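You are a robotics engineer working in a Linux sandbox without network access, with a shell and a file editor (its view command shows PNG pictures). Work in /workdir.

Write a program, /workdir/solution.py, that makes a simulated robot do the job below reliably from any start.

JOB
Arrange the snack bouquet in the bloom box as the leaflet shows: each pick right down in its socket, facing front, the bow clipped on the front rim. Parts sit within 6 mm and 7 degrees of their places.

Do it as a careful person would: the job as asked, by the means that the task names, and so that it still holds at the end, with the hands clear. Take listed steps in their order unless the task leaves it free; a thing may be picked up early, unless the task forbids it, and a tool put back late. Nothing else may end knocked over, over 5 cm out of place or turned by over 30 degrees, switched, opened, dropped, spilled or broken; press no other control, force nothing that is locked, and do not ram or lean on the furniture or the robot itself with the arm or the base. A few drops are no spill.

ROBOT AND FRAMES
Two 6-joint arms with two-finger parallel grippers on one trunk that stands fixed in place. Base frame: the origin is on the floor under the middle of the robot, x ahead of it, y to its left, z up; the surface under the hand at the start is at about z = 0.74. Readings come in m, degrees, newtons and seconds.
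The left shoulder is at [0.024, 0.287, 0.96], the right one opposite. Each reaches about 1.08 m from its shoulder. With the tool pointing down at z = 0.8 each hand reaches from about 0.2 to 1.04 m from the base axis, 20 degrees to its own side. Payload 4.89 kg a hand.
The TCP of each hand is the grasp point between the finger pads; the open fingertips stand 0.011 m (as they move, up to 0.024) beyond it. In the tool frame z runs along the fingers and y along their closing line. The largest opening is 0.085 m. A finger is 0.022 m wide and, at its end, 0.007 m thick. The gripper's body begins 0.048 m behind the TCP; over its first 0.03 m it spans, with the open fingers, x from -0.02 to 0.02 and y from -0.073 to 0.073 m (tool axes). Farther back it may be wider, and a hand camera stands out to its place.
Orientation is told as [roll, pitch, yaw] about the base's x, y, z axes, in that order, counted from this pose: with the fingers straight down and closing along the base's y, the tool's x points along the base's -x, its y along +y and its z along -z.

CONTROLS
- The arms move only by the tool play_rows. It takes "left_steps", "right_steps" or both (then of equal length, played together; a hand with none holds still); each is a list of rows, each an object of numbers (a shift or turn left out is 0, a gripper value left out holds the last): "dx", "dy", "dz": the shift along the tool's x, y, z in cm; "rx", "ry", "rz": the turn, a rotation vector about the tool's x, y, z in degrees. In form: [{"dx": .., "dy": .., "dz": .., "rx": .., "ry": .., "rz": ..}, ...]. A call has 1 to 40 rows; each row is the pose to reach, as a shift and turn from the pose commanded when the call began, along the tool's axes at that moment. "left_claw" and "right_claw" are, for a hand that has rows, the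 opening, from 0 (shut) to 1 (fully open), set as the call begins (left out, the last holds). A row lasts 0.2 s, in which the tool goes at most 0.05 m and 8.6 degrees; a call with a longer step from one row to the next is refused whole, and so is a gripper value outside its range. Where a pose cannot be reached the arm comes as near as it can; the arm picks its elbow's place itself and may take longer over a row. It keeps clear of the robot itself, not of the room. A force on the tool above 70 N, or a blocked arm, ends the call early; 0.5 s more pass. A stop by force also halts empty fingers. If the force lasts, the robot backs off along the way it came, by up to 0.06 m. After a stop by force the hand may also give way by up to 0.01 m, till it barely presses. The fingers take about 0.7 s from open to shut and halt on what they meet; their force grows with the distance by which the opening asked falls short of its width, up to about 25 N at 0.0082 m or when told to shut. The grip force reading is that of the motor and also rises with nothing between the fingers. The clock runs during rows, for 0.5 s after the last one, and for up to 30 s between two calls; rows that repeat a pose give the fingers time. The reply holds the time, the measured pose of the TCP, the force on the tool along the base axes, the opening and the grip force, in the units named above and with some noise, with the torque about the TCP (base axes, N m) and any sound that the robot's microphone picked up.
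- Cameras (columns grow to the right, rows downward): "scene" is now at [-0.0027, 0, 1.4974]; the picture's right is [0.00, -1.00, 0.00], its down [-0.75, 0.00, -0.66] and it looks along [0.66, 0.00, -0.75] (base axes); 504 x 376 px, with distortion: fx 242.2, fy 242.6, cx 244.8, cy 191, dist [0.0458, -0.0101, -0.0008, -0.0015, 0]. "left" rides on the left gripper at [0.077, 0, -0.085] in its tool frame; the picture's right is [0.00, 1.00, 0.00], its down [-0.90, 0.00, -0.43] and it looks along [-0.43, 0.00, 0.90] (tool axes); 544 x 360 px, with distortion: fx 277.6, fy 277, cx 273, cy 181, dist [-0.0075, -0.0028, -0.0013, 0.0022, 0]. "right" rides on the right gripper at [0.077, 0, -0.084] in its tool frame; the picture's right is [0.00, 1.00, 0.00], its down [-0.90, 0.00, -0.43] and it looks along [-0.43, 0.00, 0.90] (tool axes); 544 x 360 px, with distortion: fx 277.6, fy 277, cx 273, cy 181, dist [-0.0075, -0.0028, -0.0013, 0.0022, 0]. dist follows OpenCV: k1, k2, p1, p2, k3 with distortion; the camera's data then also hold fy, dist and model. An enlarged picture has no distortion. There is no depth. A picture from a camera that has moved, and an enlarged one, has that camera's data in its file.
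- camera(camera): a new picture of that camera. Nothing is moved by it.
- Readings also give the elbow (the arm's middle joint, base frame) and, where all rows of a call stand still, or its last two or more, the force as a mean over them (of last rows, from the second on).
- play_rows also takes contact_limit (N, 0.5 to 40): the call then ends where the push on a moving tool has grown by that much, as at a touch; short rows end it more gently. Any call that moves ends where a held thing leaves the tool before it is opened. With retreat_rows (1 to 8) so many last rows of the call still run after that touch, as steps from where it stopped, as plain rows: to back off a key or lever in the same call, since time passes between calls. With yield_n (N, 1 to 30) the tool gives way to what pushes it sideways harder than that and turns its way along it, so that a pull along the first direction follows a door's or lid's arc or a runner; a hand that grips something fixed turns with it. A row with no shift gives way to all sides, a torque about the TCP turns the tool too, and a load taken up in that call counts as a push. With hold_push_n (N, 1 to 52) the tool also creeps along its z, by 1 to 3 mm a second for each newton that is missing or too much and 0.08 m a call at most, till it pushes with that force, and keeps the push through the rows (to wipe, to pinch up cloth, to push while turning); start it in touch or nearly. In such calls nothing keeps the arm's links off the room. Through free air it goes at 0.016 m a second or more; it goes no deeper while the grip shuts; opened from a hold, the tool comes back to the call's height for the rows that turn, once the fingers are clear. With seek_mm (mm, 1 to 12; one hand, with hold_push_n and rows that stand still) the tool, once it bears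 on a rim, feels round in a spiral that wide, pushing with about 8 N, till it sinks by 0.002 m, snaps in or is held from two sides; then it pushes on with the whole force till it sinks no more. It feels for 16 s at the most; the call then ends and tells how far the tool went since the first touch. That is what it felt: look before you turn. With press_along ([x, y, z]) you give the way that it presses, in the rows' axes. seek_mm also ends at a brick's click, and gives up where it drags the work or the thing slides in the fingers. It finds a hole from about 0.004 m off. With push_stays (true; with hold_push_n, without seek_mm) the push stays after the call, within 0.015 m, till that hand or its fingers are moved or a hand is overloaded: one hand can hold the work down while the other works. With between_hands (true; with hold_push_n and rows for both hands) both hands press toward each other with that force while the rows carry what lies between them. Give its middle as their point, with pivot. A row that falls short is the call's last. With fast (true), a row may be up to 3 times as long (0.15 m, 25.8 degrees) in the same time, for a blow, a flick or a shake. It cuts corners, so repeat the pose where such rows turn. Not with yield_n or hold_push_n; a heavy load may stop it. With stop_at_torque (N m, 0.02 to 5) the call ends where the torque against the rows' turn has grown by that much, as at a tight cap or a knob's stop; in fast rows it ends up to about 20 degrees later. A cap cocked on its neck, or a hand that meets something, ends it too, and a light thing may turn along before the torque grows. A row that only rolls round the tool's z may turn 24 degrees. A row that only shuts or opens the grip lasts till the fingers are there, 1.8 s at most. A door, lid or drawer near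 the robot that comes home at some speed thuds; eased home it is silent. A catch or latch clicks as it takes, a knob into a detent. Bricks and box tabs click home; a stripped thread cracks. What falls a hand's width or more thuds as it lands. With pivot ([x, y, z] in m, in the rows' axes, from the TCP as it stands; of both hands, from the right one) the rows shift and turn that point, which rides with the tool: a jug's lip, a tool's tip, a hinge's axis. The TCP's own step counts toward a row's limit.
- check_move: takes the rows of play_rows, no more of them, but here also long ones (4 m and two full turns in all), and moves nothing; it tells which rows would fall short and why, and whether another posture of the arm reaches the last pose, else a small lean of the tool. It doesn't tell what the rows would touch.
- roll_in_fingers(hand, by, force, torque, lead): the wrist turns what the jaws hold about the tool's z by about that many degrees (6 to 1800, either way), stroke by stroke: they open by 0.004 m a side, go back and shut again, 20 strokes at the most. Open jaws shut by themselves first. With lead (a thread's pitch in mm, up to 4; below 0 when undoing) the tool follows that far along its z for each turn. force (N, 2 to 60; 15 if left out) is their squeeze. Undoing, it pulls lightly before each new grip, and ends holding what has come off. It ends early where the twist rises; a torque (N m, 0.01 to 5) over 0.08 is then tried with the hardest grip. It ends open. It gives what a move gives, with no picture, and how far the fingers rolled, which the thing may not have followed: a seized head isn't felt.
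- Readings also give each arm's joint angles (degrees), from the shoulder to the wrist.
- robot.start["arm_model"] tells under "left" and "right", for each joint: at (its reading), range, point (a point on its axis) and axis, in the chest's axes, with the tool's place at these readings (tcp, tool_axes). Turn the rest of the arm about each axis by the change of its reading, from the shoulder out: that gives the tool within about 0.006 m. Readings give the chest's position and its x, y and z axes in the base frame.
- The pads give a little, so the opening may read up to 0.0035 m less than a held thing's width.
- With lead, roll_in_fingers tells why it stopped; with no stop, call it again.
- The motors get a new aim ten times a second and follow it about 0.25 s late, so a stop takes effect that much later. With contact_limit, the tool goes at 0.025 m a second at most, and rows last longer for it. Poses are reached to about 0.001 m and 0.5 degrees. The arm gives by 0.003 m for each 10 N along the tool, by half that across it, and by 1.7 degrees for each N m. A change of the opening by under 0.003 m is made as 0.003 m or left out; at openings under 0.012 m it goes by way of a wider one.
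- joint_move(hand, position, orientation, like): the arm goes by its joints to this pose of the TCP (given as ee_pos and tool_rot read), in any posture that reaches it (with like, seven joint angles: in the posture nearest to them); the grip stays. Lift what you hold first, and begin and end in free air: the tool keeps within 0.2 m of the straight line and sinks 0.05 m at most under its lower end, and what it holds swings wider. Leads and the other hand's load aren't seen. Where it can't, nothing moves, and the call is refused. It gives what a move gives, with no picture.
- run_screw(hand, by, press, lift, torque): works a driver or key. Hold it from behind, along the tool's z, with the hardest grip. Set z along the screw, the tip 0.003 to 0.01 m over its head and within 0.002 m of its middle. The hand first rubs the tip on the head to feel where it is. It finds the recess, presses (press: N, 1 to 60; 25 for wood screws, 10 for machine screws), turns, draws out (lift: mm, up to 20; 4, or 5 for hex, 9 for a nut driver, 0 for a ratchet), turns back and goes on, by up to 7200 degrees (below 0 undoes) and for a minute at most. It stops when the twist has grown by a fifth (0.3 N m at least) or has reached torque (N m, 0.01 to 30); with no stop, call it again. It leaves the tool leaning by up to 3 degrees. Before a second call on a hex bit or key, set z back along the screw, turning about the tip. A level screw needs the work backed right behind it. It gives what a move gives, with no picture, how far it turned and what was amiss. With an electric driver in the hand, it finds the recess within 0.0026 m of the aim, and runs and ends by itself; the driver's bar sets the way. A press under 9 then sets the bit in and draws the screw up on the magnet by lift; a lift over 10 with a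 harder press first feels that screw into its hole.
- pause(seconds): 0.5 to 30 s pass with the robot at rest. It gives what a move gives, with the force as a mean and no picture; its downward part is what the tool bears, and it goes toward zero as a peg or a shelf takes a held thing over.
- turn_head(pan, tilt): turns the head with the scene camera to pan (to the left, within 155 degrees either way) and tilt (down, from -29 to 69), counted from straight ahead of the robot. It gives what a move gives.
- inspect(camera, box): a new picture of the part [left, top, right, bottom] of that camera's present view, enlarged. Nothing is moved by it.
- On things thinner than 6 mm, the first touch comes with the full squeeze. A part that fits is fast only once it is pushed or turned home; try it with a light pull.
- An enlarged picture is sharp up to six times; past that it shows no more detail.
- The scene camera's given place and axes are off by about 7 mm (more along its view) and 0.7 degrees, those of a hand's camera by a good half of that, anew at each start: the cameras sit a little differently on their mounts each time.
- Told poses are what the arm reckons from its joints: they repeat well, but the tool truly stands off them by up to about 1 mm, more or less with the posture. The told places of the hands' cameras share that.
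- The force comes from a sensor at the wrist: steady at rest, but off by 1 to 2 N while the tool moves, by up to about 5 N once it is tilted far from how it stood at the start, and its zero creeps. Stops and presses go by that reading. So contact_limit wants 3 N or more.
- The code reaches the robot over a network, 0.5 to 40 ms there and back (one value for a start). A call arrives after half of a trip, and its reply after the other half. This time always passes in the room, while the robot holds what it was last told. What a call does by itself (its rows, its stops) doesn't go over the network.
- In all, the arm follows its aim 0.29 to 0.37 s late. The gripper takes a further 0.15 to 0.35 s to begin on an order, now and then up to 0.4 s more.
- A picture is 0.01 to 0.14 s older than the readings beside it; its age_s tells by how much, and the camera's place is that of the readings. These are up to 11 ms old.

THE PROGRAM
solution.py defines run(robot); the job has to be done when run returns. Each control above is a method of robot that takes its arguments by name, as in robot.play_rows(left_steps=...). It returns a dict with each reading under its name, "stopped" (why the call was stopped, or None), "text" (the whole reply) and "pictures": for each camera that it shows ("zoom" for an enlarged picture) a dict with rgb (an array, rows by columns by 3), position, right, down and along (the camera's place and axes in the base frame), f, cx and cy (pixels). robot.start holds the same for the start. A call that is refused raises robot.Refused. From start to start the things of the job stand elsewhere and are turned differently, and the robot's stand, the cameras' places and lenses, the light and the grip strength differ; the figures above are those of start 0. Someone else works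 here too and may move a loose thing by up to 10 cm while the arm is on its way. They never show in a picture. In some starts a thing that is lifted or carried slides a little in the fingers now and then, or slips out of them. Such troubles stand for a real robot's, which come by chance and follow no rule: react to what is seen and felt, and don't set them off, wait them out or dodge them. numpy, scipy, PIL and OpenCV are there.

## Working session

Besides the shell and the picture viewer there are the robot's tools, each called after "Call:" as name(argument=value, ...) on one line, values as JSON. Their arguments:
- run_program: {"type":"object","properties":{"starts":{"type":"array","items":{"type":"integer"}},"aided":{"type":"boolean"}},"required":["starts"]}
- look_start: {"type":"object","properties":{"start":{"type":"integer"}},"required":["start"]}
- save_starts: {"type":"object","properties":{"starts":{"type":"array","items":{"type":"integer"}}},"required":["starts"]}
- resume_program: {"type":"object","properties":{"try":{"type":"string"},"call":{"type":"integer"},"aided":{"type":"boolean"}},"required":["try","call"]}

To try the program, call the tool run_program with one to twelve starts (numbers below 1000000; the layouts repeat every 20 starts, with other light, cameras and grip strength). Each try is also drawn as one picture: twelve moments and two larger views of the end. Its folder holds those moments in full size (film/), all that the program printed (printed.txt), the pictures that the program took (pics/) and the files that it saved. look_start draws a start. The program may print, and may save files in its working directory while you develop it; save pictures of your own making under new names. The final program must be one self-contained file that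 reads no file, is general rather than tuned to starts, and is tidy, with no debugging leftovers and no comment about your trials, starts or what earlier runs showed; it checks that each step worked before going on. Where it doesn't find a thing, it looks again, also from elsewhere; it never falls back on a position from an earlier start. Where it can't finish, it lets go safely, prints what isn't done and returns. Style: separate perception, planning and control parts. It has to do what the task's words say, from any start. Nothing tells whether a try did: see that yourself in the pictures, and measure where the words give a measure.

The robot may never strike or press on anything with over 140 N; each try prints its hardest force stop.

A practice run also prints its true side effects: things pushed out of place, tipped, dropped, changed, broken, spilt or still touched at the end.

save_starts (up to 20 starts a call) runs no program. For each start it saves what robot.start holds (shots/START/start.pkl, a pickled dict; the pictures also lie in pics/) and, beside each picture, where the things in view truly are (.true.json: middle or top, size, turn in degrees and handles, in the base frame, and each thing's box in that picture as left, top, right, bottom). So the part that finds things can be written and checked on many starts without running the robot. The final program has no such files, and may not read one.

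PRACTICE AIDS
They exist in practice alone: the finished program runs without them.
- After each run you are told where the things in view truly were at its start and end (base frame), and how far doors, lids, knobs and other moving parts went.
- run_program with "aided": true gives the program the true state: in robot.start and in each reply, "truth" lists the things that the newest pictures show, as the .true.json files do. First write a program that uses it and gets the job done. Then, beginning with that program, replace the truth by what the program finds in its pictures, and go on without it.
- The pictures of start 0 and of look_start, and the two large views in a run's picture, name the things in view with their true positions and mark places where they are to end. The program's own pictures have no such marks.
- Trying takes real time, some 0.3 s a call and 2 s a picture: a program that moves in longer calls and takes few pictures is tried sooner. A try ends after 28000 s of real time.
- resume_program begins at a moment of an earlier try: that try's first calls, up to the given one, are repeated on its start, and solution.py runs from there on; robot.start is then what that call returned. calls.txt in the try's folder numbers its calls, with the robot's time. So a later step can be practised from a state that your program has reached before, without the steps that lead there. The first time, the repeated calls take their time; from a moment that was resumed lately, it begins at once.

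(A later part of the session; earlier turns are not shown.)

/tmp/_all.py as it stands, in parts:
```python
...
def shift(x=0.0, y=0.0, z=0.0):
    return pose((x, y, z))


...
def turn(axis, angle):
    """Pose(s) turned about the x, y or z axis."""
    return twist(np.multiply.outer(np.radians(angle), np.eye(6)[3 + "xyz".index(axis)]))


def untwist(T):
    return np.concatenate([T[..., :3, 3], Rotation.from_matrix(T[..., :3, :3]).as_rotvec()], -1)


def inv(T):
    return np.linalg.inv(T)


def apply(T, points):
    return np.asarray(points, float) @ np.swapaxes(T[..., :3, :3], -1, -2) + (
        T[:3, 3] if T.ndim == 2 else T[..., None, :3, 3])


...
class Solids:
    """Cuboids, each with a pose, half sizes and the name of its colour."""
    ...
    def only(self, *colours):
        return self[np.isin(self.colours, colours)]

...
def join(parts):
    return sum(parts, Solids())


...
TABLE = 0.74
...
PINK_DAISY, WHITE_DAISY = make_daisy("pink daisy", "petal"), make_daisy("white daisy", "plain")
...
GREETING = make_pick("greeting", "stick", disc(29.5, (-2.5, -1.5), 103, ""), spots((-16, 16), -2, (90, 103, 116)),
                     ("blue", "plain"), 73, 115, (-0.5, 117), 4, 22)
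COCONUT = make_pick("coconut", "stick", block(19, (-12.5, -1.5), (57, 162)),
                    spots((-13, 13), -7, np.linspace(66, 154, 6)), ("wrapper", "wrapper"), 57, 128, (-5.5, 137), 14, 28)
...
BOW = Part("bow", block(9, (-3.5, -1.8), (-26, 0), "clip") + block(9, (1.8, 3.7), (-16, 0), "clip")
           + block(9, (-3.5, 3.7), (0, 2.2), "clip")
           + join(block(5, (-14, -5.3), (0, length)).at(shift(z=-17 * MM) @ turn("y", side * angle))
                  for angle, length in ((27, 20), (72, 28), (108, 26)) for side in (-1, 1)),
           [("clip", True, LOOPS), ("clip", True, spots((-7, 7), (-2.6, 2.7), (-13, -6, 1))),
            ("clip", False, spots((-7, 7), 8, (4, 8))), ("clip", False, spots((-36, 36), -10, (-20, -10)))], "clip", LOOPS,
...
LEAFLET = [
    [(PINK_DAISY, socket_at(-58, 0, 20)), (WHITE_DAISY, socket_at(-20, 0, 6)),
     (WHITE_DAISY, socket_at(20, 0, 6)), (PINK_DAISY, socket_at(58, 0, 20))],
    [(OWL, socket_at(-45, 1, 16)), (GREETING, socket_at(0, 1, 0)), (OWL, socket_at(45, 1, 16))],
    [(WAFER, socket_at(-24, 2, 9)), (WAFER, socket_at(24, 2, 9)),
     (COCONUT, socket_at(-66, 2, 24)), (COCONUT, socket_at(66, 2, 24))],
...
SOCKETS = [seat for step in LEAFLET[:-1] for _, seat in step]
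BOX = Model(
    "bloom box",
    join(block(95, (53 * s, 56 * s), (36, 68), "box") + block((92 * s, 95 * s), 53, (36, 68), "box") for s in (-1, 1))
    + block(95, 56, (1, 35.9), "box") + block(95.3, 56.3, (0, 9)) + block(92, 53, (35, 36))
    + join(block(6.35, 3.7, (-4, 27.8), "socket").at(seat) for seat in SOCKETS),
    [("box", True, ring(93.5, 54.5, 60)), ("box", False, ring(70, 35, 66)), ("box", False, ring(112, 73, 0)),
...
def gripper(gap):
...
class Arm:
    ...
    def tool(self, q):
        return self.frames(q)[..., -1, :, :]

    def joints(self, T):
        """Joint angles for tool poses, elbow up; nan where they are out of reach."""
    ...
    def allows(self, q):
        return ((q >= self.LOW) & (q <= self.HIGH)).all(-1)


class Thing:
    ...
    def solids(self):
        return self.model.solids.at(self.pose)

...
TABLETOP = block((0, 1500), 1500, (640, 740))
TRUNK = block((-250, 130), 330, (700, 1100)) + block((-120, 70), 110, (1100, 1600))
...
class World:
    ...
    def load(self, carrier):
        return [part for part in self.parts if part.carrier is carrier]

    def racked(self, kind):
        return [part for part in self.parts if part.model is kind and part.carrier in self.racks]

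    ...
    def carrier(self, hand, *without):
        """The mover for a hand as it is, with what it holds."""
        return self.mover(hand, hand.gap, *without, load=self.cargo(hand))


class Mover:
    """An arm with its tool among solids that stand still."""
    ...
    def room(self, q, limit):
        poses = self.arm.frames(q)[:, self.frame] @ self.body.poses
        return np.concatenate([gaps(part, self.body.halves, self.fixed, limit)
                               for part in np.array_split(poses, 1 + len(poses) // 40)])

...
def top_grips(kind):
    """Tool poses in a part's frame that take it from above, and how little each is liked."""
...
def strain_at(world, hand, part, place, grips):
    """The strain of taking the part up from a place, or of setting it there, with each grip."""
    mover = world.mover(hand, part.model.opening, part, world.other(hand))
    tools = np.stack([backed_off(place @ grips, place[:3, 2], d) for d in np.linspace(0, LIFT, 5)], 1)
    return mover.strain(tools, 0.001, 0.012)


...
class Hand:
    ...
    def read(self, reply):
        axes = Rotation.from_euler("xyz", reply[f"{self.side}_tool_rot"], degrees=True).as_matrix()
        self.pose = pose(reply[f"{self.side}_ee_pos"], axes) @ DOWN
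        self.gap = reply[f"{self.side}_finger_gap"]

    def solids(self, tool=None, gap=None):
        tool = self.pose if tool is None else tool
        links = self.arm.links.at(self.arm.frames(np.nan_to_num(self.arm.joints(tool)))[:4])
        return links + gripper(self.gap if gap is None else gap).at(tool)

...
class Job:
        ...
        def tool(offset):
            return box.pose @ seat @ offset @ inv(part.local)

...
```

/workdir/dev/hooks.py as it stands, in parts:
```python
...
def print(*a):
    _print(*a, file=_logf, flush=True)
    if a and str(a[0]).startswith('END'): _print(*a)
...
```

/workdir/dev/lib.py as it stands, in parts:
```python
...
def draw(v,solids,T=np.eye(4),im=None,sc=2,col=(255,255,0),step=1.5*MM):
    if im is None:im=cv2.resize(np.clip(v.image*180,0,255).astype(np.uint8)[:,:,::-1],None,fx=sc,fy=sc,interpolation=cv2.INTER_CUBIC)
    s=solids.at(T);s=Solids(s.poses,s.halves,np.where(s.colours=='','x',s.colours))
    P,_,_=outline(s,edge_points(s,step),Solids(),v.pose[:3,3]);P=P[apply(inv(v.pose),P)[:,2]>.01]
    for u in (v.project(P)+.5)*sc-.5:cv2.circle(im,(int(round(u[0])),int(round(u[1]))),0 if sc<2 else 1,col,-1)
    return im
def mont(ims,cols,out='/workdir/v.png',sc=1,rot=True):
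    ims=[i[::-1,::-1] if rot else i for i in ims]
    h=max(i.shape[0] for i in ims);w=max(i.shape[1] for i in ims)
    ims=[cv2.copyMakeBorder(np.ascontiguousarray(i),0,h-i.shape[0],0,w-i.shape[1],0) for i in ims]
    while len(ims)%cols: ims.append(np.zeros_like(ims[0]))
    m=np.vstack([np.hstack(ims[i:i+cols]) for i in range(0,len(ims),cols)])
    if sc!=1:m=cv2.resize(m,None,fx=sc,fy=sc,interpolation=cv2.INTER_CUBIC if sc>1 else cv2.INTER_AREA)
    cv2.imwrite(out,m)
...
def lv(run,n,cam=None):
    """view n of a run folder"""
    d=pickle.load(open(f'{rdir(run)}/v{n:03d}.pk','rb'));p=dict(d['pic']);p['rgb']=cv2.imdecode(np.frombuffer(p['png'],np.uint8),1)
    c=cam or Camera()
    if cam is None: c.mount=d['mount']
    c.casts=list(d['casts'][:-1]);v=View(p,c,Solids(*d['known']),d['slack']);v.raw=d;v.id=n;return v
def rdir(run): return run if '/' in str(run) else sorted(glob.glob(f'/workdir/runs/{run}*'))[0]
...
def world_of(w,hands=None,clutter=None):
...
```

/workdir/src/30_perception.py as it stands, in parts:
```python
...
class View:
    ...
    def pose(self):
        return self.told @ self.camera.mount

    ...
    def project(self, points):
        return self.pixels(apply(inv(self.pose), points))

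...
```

```bash
cd /workdir && cat > /tmp/ins.py <<'E'
import re,glob,sys
import numpy as np
for d in sorted(glob.glob('/workdir/runs/%s_*'%sys.argv[1])):
    T=open(d+'/log.txt').read();out=[]
    for m in re.finditer(r'set_in (\w+) ([\w ]+)\n((?:(?!.*(?:set_in|fill|audit|lay_down)).*\n)*)(.*)',T):
        b=m[3];F=[np.array([float(a) for a in x.split()]) for x in re.findall(r'force \[(.*?)\]',b)]
        if not F: continue
        tl=[np.array([float(a) for a in x.split()]) for x in re.findall(r'left \[(.*?)\]',b)]
        bad='did not go' in m[4]
        s='%s%s'%('!' if bad else '',m[2][:2])+(':%.1f'%(F[1]-F[0])[2] if len(F)>1 else '')
        if bad or len(tl)!=1 or abs(np.linalg.norm(tl[0])-9.5)>1.5: s+='('+','.join('%.0f'%np.linalg.norm(t) for t in tl)+')'
        out.append(s)
    print(d[-7:],' '.join(out))
E
python3 /tmp/ins.py 020
```

```text
start20 !pi:0.9(9) pi:2.2 wh:4.3 wh:3.2 pi:4.9 !ow(15) ow:5.1 gr:4.8 ow:3.2 wa:1.9 wa:4.4 co:4.8 co:3.7 mo:3.3 mo:3.5 mo:3.8
start21 pi:4.6 wh:2.4 !wh(16) !wh(16) !wh(3,24) !wh(14) !wh(5,18) !wh(19) !wh(16) !wh(17) wh:2.5 ow:3.6 gr:3.7 ow:2.5 wa:3.3(11,11) wa:3.1(11,10) co:1.5 co:4.3 mo:3.6 mo:4.3(11,10) mo:2.8
start22 pi:1.7 wh:3.4 wh:4.0 pi:4.5 ow:3.8(11,11) ow:3.3 wa:4.1(8) !wa(10) !wa(11) wa:-1.2(5) co:3.5 co:1.7 mo:2.4(12,12) mo:4.0(21,21,15) mo:4.6(11,11)
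start23 pi:4.3 wh:3.8 wh:3.5 pi:4.7 !ow(16) !ow(16) ow:3.7(11,11) gr:2.7 ow:1.7(12,11) wa:2.8 wa:1.6 co:3.5 co:5.2(11,11) mo:3.4(11,11) mo:2.6(11,11) mo:2.7
start27 pi:4.0 pi:2.6 ow:4.2 gr:2.7(8) !ow(18) ow:3.9(11,11) wa:4.4 wa:3.2 co:3.0(12,13) mo:3.8(11,11) mo:4.5(11,11) mo:2.2(11,11)
start29 wh:3.4 wh:3.1 pi:3.9 pi:2.9 ow:4.3(11,11) gr:3.2 ow:1.6 wa:5.2 wa:4.7 co:1.7 co:1.7 mo:3.4(11,11) !mo(13) mo:2.9(11,11) mo:3.1(12,12)
start31 pi:3.3 wh:2.6(7) pi:2.5 wh:4.4(11,11) ow:2.2 gr:3.5(8) ow:3.2(11,11) wa:1.5 wa:3.1(15,15) co:4.2 co:2.0(11,10) mo:3.9 mo:4.7(11,11) mo:3.8(11,11)
start34 pi:1.5 wh:2.7 pi:4.7 wh:3.2 ow:4.0 gr:2.0(6) !ow(14) ow:3.9 wa:3.5 wa:4.3(11,10) co:3.9 co:3.4 mo:4.5 mo:4.3 mo:3.0
start36 !pi(7) pi:5.7 wh:2.1 !wh:-0.5(5) wh:3.6 pi:1.7(12,10) ow:4.5 gr:5.1 !ow(15) ow:4.7 wa:2.4(8) wa:4.6(11,11) co:3.8(12,12) co:3.1(11,11) mo:2.0(11,11) mo:2.3 !mo(18) mo:2.3(11,10)
_start5 pi:2.7 wh:3.8 pi:4.0(19,18,14) !ow:3.6(19,19,19) ow:2.7(11,11) gr:3.0 ow:2.4 wa:2.7 wa:2.6 co:2.8 co:2.9(7) mo:4.4(8) mo:5.2 mo:4.2
```

```bash
cd /workdir && cat > /tmp/m.py <<'E'
exec(open('/workdir/dev/lib.py').read())
import re
ims=[]
for s in (20,23,27,34,36,29):
    d=f'runs/020_start{s}';T=open(d+'/log.txt').read()
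    for m in re.finditer(r'set_in (\w+) (owl|money)\n((?:(?!.*(?:set_in|fill|audit|lay_down)).*\n)*)',T):
        if 'did not go' not in m[3]: continue
        f=re.findall(r'fit v(\d+)-(\d+) -> Fit\(\[ *([-\d.]+) +([-\d.]+).*\] ([-\d.]+) sh ([\d.]+) n (\d+)',m[3]);n=int(f[-1][0])
        v=lv(d,n);W=world_of(v.raw['world'],v.raw['hands']);part=[p for p in W.parts if isinstance(p.carrier,H)][0]
        W.box.local=shift(float(f[-1][2])/1000,float(f[-1][3])/1000,TABLE)@turn('z',float(f[-1][4]))
        seat=min(SOCKETS,key=lambda S:np.linalg.norm((W.box.pose@S@shift(z=.05)-part.pose)[:3,3]))
        print(s,m[1],m[2],[x[2:] for x in f[-3:]],re.findall('gauge moved.*',m[3]),untwist(inv(W.box.pose@seat)@part.pose)[:3]*1000,'cam',apply(inv(part.pose),v.pose[:3,3])*1000)
        sc=5;im=draw(v,BOX.solids.only('socket'),W.box.pose,sc=sc,col=(0,0,255));im=draw(v,part.model.solids[:2],part.pose,im,sc=sc)
        u=(v.project(part.pose[:3,3][None])[0]*sc).astype(int);im=cv2.copyMakeBorder(im,300,300,300,300,0);ims.append(im[u[1]+100:u[1]+500,u[0]+100:u[0]+500])
        break
mont(ims,3)
E
python3 /tmp/m.py
```

```text
Traceback (most recent call last):
  File "/tmp/m.py", line 16, in <module>
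    mont(ims,3)
    ~~~~^^^^^^^
  File "<string>", line 19, in mont
ValueError: max() iterable argument is empty
```

View /workdir/v.png

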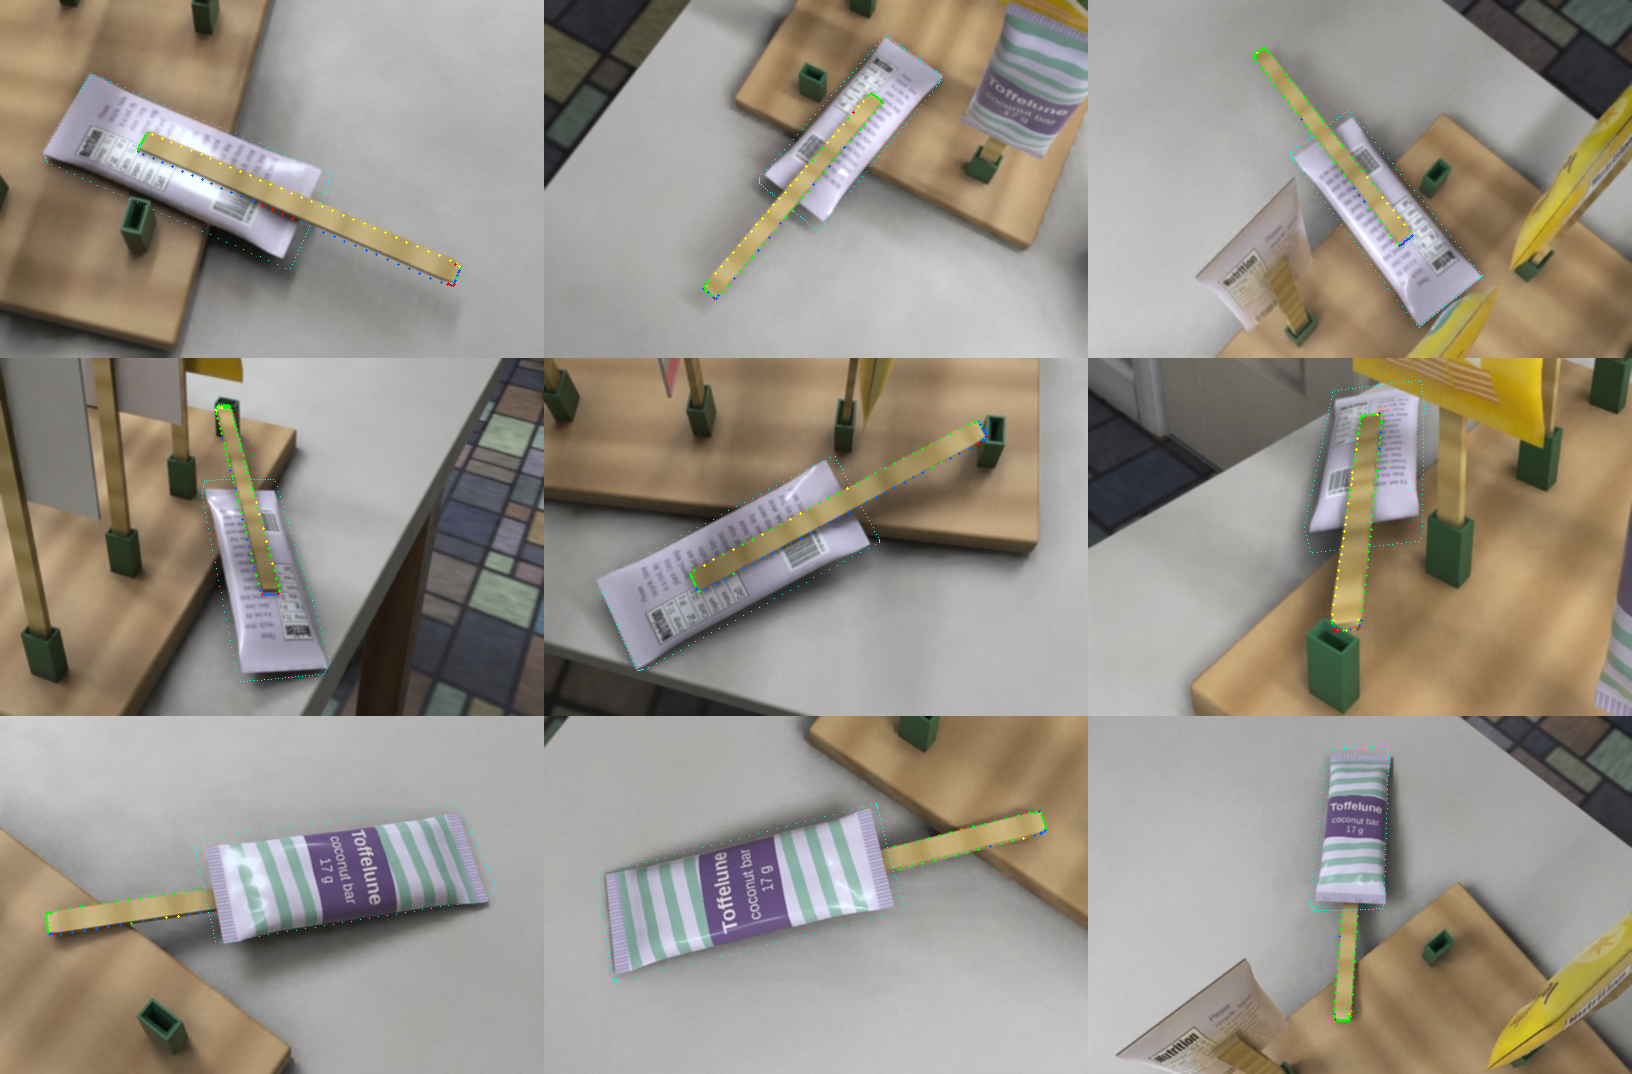

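```bash
cd /workdir && rm -f v.png; python3 - <<'E'
s=open('/tmp/m.py').read()
s=s.replace("lay_down)).*\\n)*)',T)","lay_down)).*\\n)*)(.*)',T)").replace("not in m[3]","not in m[4]")
open('/tmp/m.py','w').write(s)
E
python3 /tmp/m.py
```

```text
20 right owl [('502.52', '-82.44', '59.4', '0.92', '201'), ('689.61', '-6.73', '38.7', '0.90', '370'), ('689.46', '-6.42', '38.7', '0.85', '335')] ['gauge moved [-0.61 -3.27  1.47] [-1.08  0.77 -0.66] gap 4.1000000000000005'] [ 0.34 -0.2  50.5 ] cam [-94.38  -3.7  202.03]
23 right owl [('460.05', '-3.78', '-0.7', '0.92', '187'), ('669.02', '-49.15', '-116.0', '0.86', '298'), ('669.09', '-49.15', '-116.0', '0.76', '196')] ['gauge moved [ 0.16 -4.64  1.82] [-1.93  0.21 -0.44] gap 4.0'] [-0.15 -1.05 49.96] cam [-62.72  -5.94 233.24]
27 right owl [('421.83', '-0.27', '-59.4', '0.89', '196'), ('625.33', '85.66', '-77.1', '0.85', '448'), ('625.43', '85.57', '-77.1', '0.84', '370')] ['gauge moved [0.68 1.55 1.99] [ 0.44 -0.06  0.57] gap 1.2'] [-0.77 -0.87 50.26] cam [-78.05  -2.82 228.93]
34 right owl [('417.49', '0.32', '-89.4', '0.85', '202'), ('629.2', '50.45', '65.8', '0.82', '273'), ('629.14', '50.16', '65.8', '0.79', '227')] ['gauge moved [ 0.31 -2.69  1.15] [-1.   -0.02  0.6 ] gap 4.1000000000000005'] [ 0.53  0.3  50.11] cam [-96.99   1.57 201.84]
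36 right owl [('380.01', '0.68', '-29.2', '0.86', '181'), ('580.09', '35.61', '-18.0', '0.83', '369'), ('579.95', '35.59', '-17.9', '0.80', '288')] ['gauge moved [0.59 0.74 1.16] [0.19 0.07 1.  ] gap 1.0'] [ 0.44 -0.87 50.12] cam [-74.19  -3.47 221.96]
29 left money [('460.7', '-39.88', '-59.7', '0.74', '121'), ('691.11', '-78.57', '-137.0', '0.78', '146'), ('691.24', '-78.85', '-137.0', '0.84', '141')] ['gauge moved [-1.22  0.45 -0.27] [-0.05  0.68  0.1 ] gap 1.1'] [ 0.54 -0.34 49.59] cam [-58.25  -1.04 331.55]
```

View /workdir/v.png

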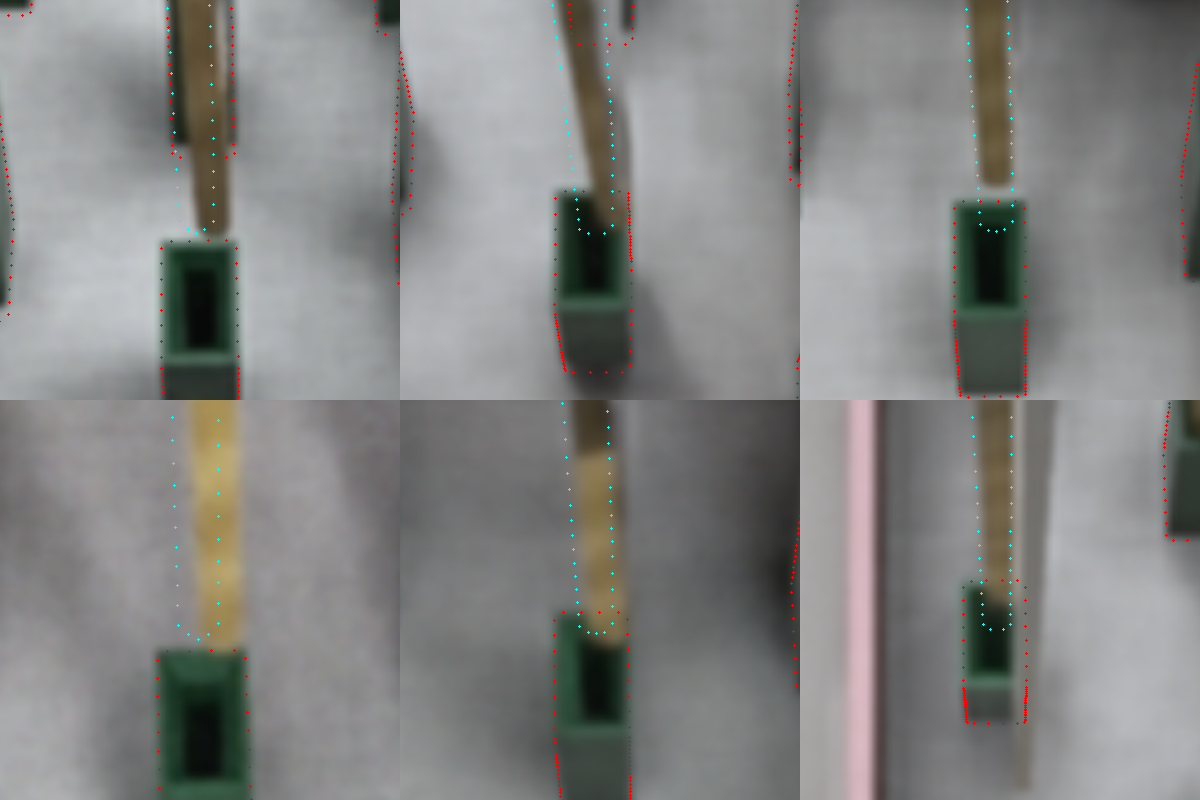

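```bash
cd /workdir && cat >> dev/lib.py <<'E'
import re
def at_line(run,line,after=False):
    """world at the last view before a log line (or the first after it)"""
    L=open(rdir(run)+'/log.txt').read().split('\n');t=int(re.match(r' *(\d+)',[l for l in L[:line] if re.match(r' *\d+ c',l)][-1])[1])
    fs=sorted(glob.glob(rdir(run)+'/v*.pk'));lo,hi=0,len(fs)-1
    while lo<hi:
        m=(lo+hi+1)//2
        if pickle.load(open(fs[m],'rb'))['t']<=t+.5: lo=m
        else: hi=m-1
    d=pickle.load(open(fs[lo+after],'rb'));e=pickle.load(open(rdir(run)+'/end.pk','rb'));W=world_of(d['world'],d['hands'],e['clutter']);W.truth=d['truth'];W.n=lo+after+1
    return W
def blockers(W,hand,tool,gap,*without,load=Solids(),lim=.003):
    q=hand.arm.joints(tool[None])
    if not hand.arm.allows(q)[0]: return 'reach %s'%q[0].round()
    items=[(t.model.name+('@'+(t.carrier.model.name[:5] if isinstance(t.carrier,Thing) else 'hand') if t.carrier else ''),t.solids()) for t in [W.box]+W.racks+W.parts if t not in without and t.carrier not in without]+[('clutter',W.clutter),('table',TABLETOP),('trunk',TRUNK)]
    r=[(n,Mover(hand.arm,gripper(gap)+load,s).room(q,.02)[0]) for n,s in items if len(s)]
    return ' '.join('%s:%.0f'%(n,x*1000) for n,x in r if x<lim)
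E
cat > /tmp/g.py <<'E'
exec(open('/workdir/dev/lib.py').read())
for run,line,kind in (('020_start5',444,BOW),('020_start22',150,GREETING),('020_start27',624,COCONUT),('020_start29',30,PINK_DAISY)):
    W=at_line(run,line,after=True);print('==',run,kind.name,'lying',[(p.model.name,(p.pose[:3,3]*1000).round()) for p in W.load(None)])
    for h in W.hands:h.pose=h.home
    filled=[p.local for p in W.load(W.box)];seat=[s for st in LEAFLET for k,s in st if k is kind and not any(np.allclose(s,f,atol=.004) for f in filled)][0]
    grips,_=top_grips(kind)
    for part in W.racked(kind):
      for h in W.hands:
        a=np.isfinite(strain_at(W,h,part,part.pose,grips));b=np.isfinite(strain_at(W,h,part,W.box.pose@seat,grips));print(h.side,'rack',np.flatnonzero(a)[:14],'box',np.flatnonzero(b)[:14])
        if b.any(): print('   at rack:',[blockers(W,h,part.pose@grips[k],kind.opening,part) for k in np.flatnonzero(b)[:3]])
        elif a.any(): print('   at box:',[blockers(W,h,W.box.pose@seat@grips[k],kind.opening,part) for k in np.flatnonzero(a)[:4]])
E
python3 /tmp/g.py
```

```text
== 020_start5 bow lying []
left rack [] box [14 16 18 20 22 24 26 28 30 32 34 36 38 40]
   at rack: ['bloom box:-12 money@bloom:-47 wafer@bloom:-21 money@bloom:-9 coconut@bloom:-8', 'bloom box:-13 money@bloom:-38 wafer@bloom:-12 coconut@bloom:3', 'bloom box:-12 money@bloom:-24 wafer@bloom:-4']
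right rack [] box [14 16 18 28 30 42 43 44 45 46 47 56 57 58]
   at rack: ['bloom box:-12 money@bloom:-47 wafer@bloom:-21 money@bloom:-11 coconut@bloom:-8', 'bloom box:-13 money@bloom:-38 wafer@bloom:-12 money@bloom:-2 coconut@bloom:3', 'bloom box:-12 money@bloom:-24 wafer@bloom:-4']
== 020_start22 greeting lying []
left rack [] box [ 0  1  2  3  4  5  6  7  8  9 10 11 12 13]
   at rack: ['clutter:-5', 'clutter:-5', 'reach [ 38.  78.   7.  94.  68. -65.]']
right rack [] box [ 0  1  2  3  4  5  6  7  8  9 10 11 12 13]
   at rack: ['clutter:-5', 'clutter:-5', 'clutter:-3']
== 020_start27 coconut lying [('white daisy', array([533., 102., 746.]))]
left rack [ 0  1  2  3  4  5  6  7  8  9 10 11 12 13] box []
   at box: ['coconut@snack:1 money@snack:0', 'coconut@snack:1 money@snack:0', 'money@snack:-4', 'money@snack:-4']
right rack [ 8  9 10 11 12 13] box []
   at box: ['money@snack:-19', 'money@snack:-19', 'money@snack:-12', 'money@snack:-12']
left rack [ 0  1  2  3  4  5  6  7  8  9 10 11 12 13] box []
   at box: ['money@snack:0', 'money@snack:0', 'money@snack:-4', 'money@snack:-4']
right rack [ 4  5  6  7  8  9 10 11 12 13] box []
   at box: ['reach [ 48.  nan  nan  nan 119. 131.]', 'reach [ 48.  nan  nan  nan 119. -49.]', 'money@snack:-14', 'money@snack:-14']
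== 020_start29 pink daisy lying []
left rack [0 1] box [10 11 12 13]
   at rack: ['reach [ 48.  nan  nan  nan 109. -50.]', 'reach [ 48.  nan  nan  nan 109. 130.]', 'reach [ 50.  nan  nan  nan 117. -44.]']
right rack [0 1] box [10 11 12 13]
   at rack: ['owl@flowe:-2', 'owl@flowe:-2 greeting@flowe:-0', 'greeting@flowe:-4']
```

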